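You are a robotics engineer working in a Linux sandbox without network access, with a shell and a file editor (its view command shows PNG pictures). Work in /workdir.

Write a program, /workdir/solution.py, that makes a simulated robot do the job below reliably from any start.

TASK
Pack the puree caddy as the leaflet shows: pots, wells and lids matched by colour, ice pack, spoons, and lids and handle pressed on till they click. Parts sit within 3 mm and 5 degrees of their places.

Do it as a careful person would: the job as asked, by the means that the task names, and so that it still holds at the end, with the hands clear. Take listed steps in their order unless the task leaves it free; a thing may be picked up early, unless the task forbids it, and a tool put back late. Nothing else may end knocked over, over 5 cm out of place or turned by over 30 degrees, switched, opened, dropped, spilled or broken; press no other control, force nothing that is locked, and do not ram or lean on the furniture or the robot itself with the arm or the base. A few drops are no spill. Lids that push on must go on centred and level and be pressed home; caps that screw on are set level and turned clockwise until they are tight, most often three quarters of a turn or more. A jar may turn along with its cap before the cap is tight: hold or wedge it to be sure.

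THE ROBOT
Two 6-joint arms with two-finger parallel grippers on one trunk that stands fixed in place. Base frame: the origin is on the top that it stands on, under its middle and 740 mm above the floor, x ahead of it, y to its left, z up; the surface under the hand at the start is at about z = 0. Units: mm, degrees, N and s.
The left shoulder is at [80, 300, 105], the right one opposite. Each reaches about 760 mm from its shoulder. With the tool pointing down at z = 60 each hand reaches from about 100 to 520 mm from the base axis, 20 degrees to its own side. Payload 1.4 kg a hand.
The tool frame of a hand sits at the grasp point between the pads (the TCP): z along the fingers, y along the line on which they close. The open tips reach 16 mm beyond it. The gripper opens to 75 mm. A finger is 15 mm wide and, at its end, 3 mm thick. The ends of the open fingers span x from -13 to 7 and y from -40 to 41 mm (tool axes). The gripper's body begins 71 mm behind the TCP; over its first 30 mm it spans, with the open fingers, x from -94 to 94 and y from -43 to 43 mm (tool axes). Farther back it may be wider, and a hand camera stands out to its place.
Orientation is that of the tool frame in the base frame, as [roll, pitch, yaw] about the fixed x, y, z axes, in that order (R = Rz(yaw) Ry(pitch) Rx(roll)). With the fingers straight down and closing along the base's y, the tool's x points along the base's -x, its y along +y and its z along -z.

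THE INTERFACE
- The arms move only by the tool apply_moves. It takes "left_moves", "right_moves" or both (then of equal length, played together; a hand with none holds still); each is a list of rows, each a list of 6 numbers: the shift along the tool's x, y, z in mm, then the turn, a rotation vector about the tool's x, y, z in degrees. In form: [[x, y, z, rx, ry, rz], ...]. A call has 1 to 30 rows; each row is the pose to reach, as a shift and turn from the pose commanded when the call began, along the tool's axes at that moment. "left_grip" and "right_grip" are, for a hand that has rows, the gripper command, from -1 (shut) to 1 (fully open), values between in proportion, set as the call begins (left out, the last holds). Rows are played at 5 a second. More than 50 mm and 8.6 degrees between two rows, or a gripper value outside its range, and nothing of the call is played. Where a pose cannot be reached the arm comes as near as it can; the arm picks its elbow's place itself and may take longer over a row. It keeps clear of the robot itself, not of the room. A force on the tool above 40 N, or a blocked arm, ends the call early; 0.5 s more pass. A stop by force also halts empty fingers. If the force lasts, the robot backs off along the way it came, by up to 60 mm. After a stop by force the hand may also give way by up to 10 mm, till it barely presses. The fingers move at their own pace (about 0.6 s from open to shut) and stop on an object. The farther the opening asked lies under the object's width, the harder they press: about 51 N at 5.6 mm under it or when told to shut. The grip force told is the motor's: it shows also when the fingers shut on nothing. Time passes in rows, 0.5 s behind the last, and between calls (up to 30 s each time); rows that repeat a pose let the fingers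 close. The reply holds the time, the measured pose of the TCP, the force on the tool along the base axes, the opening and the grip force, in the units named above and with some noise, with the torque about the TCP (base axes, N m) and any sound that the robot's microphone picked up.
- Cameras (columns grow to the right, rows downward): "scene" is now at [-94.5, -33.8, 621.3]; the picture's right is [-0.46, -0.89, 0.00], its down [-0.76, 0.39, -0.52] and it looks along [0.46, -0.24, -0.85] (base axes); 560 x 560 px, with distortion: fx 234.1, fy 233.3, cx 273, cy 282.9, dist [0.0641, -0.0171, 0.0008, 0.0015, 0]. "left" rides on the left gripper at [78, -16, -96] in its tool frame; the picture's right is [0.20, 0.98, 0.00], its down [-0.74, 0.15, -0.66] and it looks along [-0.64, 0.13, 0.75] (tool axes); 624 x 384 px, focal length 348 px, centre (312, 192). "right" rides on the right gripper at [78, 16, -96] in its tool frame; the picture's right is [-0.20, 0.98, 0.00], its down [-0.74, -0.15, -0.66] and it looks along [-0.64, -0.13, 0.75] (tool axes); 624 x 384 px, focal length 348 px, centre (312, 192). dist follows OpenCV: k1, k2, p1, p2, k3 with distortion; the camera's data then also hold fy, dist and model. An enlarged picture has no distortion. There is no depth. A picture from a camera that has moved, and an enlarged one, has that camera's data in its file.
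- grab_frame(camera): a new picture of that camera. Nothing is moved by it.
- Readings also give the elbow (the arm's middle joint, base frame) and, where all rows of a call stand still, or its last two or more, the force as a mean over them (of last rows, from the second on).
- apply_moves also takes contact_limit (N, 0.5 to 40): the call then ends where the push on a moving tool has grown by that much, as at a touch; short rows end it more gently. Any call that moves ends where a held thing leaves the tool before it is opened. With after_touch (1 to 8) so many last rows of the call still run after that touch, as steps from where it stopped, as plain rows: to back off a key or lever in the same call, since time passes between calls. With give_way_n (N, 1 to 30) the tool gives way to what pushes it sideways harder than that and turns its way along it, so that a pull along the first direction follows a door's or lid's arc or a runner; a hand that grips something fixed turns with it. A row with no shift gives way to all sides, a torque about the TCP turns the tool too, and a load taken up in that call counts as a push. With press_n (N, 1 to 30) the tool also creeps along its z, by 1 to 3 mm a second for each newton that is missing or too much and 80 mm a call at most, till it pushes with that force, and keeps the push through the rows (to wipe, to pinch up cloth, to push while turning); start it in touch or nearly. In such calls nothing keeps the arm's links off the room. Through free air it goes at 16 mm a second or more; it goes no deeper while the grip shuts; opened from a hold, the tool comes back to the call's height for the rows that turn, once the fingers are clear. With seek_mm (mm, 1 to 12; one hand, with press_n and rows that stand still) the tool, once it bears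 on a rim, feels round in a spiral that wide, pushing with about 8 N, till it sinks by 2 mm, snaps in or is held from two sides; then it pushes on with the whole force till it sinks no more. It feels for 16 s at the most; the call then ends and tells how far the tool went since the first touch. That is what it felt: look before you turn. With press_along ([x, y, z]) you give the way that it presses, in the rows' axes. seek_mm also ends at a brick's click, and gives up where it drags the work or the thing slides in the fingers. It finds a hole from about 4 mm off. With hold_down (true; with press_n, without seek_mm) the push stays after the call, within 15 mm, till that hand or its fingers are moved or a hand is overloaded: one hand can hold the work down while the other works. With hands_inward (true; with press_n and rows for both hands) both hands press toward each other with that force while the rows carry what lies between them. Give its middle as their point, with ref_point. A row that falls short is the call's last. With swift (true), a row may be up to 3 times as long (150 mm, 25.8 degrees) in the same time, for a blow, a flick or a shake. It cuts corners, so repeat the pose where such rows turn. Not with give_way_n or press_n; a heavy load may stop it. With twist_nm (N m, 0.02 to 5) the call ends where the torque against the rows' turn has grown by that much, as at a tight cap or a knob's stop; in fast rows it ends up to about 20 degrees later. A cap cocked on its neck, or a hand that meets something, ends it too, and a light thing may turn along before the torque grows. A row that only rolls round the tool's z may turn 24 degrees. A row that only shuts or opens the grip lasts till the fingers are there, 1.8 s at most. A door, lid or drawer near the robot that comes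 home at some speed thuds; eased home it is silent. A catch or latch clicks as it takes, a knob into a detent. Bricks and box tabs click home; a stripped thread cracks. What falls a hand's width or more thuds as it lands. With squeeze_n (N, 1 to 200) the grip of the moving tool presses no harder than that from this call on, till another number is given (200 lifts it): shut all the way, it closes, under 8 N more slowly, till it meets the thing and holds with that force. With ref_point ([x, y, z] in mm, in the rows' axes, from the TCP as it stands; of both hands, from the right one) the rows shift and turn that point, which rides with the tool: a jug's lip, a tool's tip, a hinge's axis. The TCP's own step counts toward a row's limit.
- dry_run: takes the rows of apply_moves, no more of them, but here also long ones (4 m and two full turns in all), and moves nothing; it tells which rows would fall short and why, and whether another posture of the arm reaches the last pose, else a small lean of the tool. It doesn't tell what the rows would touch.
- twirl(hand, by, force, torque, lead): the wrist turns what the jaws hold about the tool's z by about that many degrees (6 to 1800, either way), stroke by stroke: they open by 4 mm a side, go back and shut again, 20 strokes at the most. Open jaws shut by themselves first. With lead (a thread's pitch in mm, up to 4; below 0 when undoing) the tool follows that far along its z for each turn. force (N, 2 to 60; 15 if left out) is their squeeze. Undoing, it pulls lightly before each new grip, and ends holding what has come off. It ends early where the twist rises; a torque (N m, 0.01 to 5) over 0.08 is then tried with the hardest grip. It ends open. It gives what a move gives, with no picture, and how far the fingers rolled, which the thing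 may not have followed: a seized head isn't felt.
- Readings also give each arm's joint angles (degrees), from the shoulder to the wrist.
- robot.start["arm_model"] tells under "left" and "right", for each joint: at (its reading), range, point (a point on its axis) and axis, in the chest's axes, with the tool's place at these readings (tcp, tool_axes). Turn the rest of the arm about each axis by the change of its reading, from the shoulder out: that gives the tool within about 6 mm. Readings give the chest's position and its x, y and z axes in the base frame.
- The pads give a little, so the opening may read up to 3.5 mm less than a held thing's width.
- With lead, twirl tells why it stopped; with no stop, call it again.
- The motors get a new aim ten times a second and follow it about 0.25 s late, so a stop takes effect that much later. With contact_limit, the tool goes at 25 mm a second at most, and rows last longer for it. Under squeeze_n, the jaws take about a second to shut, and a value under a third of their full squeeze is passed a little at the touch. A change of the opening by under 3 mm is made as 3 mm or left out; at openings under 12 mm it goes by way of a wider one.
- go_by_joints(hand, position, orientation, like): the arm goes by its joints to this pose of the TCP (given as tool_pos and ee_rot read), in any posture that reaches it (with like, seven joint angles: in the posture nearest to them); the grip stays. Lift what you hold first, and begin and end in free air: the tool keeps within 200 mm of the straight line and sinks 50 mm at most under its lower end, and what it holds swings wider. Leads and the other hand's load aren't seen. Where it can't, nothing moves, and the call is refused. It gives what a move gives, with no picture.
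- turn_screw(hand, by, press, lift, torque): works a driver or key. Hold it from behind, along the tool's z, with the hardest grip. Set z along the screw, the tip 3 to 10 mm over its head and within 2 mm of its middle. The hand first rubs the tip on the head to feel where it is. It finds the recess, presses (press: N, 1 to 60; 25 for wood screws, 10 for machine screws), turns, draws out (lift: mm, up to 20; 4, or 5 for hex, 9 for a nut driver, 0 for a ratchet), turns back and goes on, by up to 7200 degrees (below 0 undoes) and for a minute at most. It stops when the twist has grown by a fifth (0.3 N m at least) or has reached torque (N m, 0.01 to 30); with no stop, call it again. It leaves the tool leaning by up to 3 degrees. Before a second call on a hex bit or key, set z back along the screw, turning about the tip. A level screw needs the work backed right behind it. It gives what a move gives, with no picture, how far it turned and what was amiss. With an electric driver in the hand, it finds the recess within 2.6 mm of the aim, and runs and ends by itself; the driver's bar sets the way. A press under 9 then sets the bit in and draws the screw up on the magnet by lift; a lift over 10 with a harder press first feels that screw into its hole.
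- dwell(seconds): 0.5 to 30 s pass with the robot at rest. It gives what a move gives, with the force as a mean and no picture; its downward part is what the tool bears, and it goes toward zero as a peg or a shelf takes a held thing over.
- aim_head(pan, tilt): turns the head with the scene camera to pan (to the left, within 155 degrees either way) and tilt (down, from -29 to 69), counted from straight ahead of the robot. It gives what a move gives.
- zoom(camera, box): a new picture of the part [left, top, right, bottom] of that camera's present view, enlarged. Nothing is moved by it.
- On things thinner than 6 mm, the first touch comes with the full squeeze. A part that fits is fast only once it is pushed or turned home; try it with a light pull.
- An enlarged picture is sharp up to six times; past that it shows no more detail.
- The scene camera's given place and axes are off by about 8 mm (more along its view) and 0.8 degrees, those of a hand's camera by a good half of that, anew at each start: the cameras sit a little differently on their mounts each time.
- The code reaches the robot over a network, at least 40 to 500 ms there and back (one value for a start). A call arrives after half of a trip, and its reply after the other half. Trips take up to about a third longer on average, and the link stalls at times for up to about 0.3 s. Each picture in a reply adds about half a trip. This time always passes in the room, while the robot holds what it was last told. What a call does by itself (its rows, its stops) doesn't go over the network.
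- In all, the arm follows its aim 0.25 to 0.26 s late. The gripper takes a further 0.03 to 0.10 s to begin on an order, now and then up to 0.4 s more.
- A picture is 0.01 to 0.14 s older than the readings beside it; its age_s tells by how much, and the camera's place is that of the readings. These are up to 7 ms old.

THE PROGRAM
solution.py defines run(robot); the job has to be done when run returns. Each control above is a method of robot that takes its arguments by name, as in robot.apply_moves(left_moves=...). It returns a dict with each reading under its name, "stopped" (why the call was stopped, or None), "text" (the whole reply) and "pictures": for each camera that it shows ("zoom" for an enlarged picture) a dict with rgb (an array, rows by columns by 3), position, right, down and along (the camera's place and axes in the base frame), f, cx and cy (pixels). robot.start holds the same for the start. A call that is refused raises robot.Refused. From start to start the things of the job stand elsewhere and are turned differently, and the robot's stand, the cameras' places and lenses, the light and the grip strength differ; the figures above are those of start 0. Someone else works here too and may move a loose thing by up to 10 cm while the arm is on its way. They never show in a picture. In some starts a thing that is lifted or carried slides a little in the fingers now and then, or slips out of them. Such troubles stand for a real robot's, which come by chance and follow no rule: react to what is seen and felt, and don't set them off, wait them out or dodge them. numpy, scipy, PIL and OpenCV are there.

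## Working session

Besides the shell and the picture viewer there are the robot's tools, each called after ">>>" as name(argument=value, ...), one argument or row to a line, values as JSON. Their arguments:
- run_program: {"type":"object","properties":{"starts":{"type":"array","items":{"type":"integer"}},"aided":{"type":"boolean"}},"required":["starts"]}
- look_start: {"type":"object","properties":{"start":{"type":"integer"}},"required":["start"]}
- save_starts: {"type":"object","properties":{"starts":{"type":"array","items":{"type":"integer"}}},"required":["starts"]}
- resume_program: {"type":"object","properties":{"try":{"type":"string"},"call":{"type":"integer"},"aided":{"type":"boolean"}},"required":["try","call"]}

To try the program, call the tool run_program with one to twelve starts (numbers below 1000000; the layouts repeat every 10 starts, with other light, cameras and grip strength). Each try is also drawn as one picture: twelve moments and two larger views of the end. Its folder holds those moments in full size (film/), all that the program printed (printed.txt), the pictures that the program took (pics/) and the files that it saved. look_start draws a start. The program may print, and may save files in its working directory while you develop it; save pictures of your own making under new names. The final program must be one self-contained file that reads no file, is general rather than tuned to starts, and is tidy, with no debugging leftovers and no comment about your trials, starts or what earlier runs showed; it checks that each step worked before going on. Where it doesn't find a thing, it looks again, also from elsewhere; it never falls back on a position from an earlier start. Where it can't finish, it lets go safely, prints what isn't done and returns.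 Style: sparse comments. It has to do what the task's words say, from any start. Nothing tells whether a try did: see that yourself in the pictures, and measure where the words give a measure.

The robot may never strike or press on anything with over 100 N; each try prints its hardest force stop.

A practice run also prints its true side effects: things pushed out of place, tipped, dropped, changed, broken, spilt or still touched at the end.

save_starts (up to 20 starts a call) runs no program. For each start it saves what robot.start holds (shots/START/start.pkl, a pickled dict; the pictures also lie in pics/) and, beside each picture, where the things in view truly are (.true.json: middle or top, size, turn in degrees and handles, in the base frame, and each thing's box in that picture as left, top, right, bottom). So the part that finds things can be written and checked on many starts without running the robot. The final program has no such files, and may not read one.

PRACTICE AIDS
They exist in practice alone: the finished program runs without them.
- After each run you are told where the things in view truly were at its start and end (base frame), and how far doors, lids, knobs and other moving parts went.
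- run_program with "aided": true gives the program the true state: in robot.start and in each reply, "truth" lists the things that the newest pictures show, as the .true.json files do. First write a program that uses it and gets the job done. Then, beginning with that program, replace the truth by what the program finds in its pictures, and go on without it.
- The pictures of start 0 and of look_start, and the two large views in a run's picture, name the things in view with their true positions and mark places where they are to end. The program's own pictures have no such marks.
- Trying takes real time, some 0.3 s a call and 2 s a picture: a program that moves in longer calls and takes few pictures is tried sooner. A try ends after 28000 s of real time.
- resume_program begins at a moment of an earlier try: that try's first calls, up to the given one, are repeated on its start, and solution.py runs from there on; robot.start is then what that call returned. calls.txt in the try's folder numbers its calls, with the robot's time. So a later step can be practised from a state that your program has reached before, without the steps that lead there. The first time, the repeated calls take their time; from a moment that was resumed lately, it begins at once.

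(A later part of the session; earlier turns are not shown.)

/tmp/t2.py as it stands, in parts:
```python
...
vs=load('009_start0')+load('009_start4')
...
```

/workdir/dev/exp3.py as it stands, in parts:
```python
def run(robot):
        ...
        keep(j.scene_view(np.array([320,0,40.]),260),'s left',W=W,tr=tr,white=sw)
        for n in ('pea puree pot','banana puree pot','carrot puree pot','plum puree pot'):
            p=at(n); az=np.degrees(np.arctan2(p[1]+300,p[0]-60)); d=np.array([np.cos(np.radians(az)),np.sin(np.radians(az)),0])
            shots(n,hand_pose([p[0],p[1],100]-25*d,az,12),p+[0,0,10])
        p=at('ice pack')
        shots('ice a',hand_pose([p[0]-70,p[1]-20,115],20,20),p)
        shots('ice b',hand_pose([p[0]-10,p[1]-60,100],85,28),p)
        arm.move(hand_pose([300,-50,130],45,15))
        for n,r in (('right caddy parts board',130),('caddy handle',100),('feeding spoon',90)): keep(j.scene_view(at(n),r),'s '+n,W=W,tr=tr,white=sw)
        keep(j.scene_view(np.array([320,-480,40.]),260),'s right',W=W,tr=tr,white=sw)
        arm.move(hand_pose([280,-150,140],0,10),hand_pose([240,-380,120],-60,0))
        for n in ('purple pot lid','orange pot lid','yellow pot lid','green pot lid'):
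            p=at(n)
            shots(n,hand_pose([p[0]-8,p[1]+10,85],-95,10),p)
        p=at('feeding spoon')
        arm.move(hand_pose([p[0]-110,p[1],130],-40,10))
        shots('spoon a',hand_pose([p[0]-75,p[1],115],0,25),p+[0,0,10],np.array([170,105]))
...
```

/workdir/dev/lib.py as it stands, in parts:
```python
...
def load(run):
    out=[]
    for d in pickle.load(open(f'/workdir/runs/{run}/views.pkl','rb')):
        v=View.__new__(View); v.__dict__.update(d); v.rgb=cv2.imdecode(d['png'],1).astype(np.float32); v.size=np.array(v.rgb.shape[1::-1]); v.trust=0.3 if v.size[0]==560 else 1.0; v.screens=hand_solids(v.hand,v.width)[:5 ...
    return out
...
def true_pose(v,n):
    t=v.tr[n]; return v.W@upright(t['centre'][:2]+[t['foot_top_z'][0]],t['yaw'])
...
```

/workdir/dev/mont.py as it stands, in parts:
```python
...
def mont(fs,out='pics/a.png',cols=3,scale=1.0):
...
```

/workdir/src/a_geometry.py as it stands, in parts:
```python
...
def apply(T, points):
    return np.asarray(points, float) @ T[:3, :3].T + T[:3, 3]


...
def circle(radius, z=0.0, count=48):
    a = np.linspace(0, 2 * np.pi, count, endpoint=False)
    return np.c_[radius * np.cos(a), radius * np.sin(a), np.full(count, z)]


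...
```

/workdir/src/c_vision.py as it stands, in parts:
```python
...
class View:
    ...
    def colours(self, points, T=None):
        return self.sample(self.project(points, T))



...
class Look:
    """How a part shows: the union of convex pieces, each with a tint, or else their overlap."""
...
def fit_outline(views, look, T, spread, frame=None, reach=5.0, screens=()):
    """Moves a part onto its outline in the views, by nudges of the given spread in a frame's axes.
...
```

View /workdir/pics/a.png

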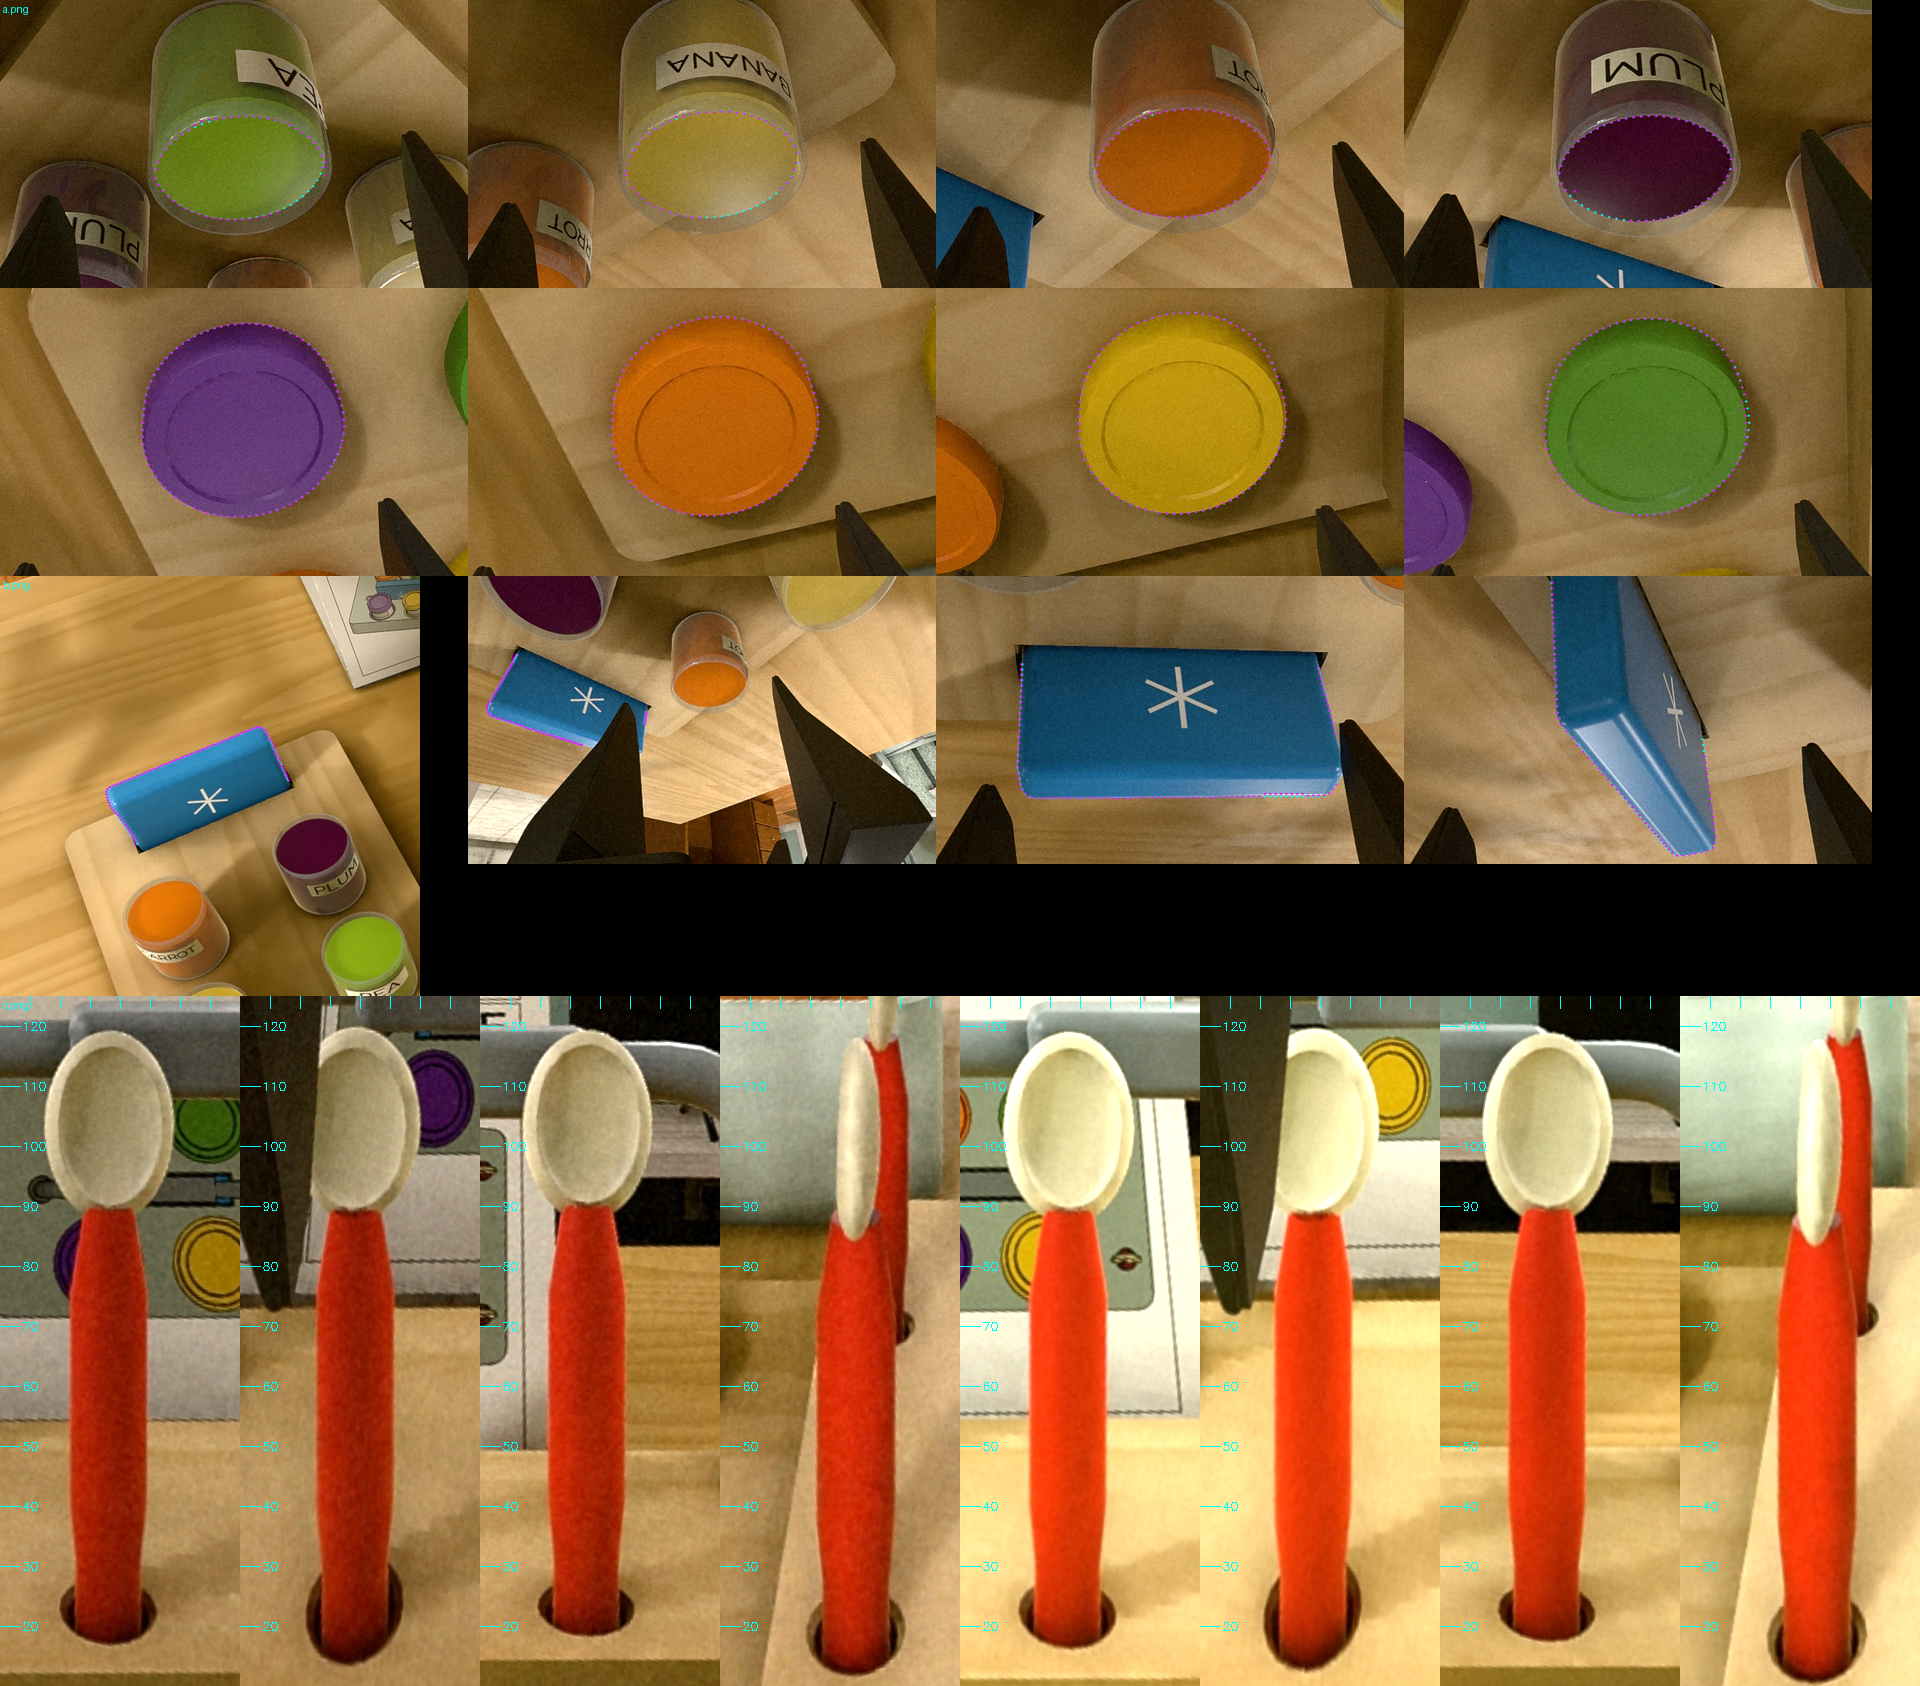

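```bash
cd /workdir && cat > /tmp/t4.py <<'E'
import sys; sys.path.insert(0,'/tmp')
from t2 import *
out=[]
for v in vs[41:]+vs[:41]:
    if v.tag in('spoon a','spoon cz','spoon b') and len(out)<4:
        T=true_pose(v,'caddy handle')
        x,z=np.meshgrid(np.arange(-100,100,1/4.5),np.arange(125,5,-1/4.5))
        im=np.clip(np.nan_to_num(v.colours(apply(T,np.dstack([x,0*x,z]))))*2.2,0,255).astype(np.uint8)
        for zz in range(10,125,10): cv2.line(im,(0,int((125-zz)*4.5)),(20,int((125-zz)*4.5)),(0,255,255),1); cv2.putText(im,str(zz),(22,int((125-zz)*4.5)+4),0,.4,(0,255,255))
        for xx in range(-90,91,10): cv2.line(im,(int((xx+100)*4.5),0),(int((xx+100)*4.5),12),(0,255,255),1); cv2.putText(im,str(xx),(int((xx+100)*4.5)-8,24),0,.4,(0,255,255))
        out.append(im)
mont(out,'pics/a.png',2,1)
E
python3 /tmp/t4.py
```

```text
(no output)
```

View /workdir/pics/a.png

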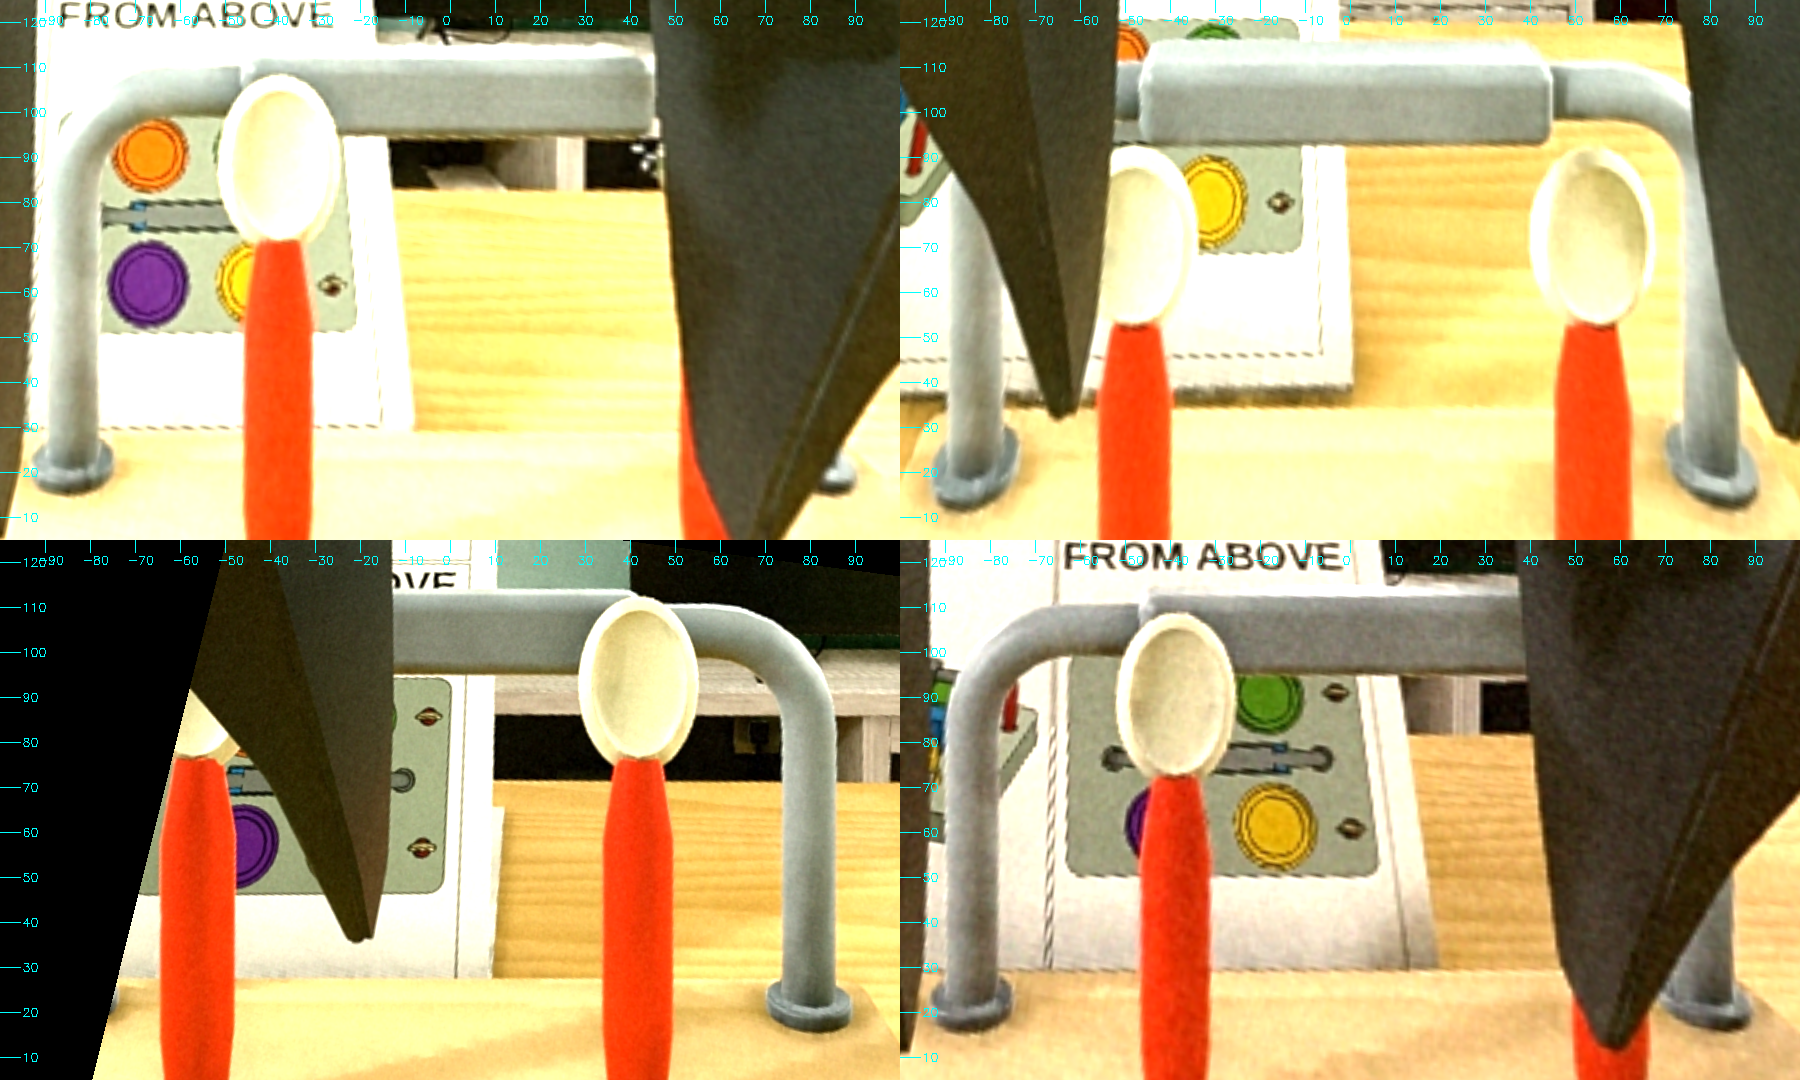

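```bash
cd /workdir && cat > /tmp/t5.py <<'E'
import sys; sys.path.insert(0,'/tmp')
from t2 import *
for s in range(10):
    st=pickle.load(open(f'/workdir/shots/{s}/start.pkl','rb'))
    f=glob.glob(f'/workdir/shots/{s}/**/*scene*.true.json',recursive=True)[0]; tr=json.load(open(f)); tr=tr if isinstance(tr,list) else tr.get('things',tr)
    print(s,st['right_tool_pos'],[(t['name'][:11],[int(x) for x in t['centre'][:2]],int(t.get('yaw',0))) for t in tr if not any(k in t['name'] for k in('pot','spoon','ice'))])
out=[]
for v in vs:
    if v.tag.endswith('potz') or (v.tag.startswith('s ') and v.tag.endswith('pot')):
        n=v.tag[:-1] if v.tag.endswith('z') else v.tag[2:]; T=true_pose(v,n); t=n.split()[0]
        T=fit_outline([v],Look([(circle(23.8,43.85),t),(circle(22.94,50),t)],True),T,[5,5,0,0,0,0])[0]
        a,z=np.meshgrid(np.radians(np.arange(-110,110,.5)),np.arange(50,0,-.25))
        im=np.clip(np.nan_to_num(v.colours(apply(T,np.dstack([25*np.sin(a),-25*np.cos(a),z]))))/v.white*220,0,255).astype(np.uint8)
        for zz in range(10,50,10): cv2.line(im,(0,(50-zz)*4),(10,(50-zz)*4),(0,255,255),1)
        for xx in range(-100,101,20): cv2.line(im,((xx+110)*2,0),((xx+110)*2,8 if xx else 16),(0,255,255),1)
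        out.append(im)
mont(out,'pics/a.png',4,1)
E
python3 /tmp/t5.py
```

```text
0 [157.4, -537.0, 130.8] [('puree caddy', [284, -241], -91), ('caddy handl', [437, -480], -90), ('right caddy', [325, -480], -90), ('small laund', [305, -735], -90), ('orange t-sh', [317, -742], 0)]
1 [157.0, -536.9, 130.9] [('puree caddy', [279, -237], -95), ('caddy handl', [437, -480], -90), ('right caddy', [325, -480], -90), ('small laund', [305, -735], -90), ('orange t-sh', [317, -742], 0)]
2 [156.6, -536.7, 131.0] [('puree caddy', [288, -231], -93), ('caddy handl', [437, -492], -95), ('right caddy', [326, -482], -95), ('small laund', [305, -735], -90), ('orange t-sh', [317, -742], 0)]
3 [157.1, -536.7, 131.1] [('puree caddy', [266, -226], -88), ('caddy handl', [419, -480], -87), ('right caddy', [307, -486], -87), ('small laund', [305, -735], -90), ('orange t-sh', [317, -742], 0)]
4 [157.3, -536.2, 130.8] [('puree caddy', [262, -242], -89), ('caddy handl', [435, -481], -89), ('right caddy', [323, -483], -89), ('small laund', [305, -735], -90), ('orange t-sh', [317, -742], 0)]
5 [157.2, -536.7, 131.0] [('puree caddy', [284, -240], -93), ('caddy handl', [440, -487], -89), ('right caddy', [328, -490], -89), ('small laund', [305, -735], -90), ('orange t-sh', [317, -742], 0)]
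6 [157.1, -537.1, 130.8] [('puree caddy', [293, -243], -90), ('caddy handl', [435, -479], -89), ('right caddy', [323, -480], -89), ('small laund', [305, -735], -90), ('orange t-sh', [317, -742], 0)]
7 [159.6, -538.2, 129.8] [('puree caddy', [290, -225], -96), ('caddy handl', [419, -471], -89), ('right caddy', [307, -473], -89), ('small laund', [305, -735], -90), ('orange t-sh', [317, -742], 0)]
8 [157.4, -536.9, 129.2] [('puree caddy', [288, -237], -95), ('caddy handl', [437, -480], -90), ('right caddy', [325, -480], -90), ('small laund', [305, -735], -90), ('orange t-sh', [317, -742], 0)]
9 [156.8, -536.8, 131.1] [('puree caddy', [281, -231], -87), ('caddy handl', [426, -479], -87), ('right caddy', [314, -485], -87), ('small laund', [305, -735], -90), ('orange t-sh', [317, -742], 0)]
```

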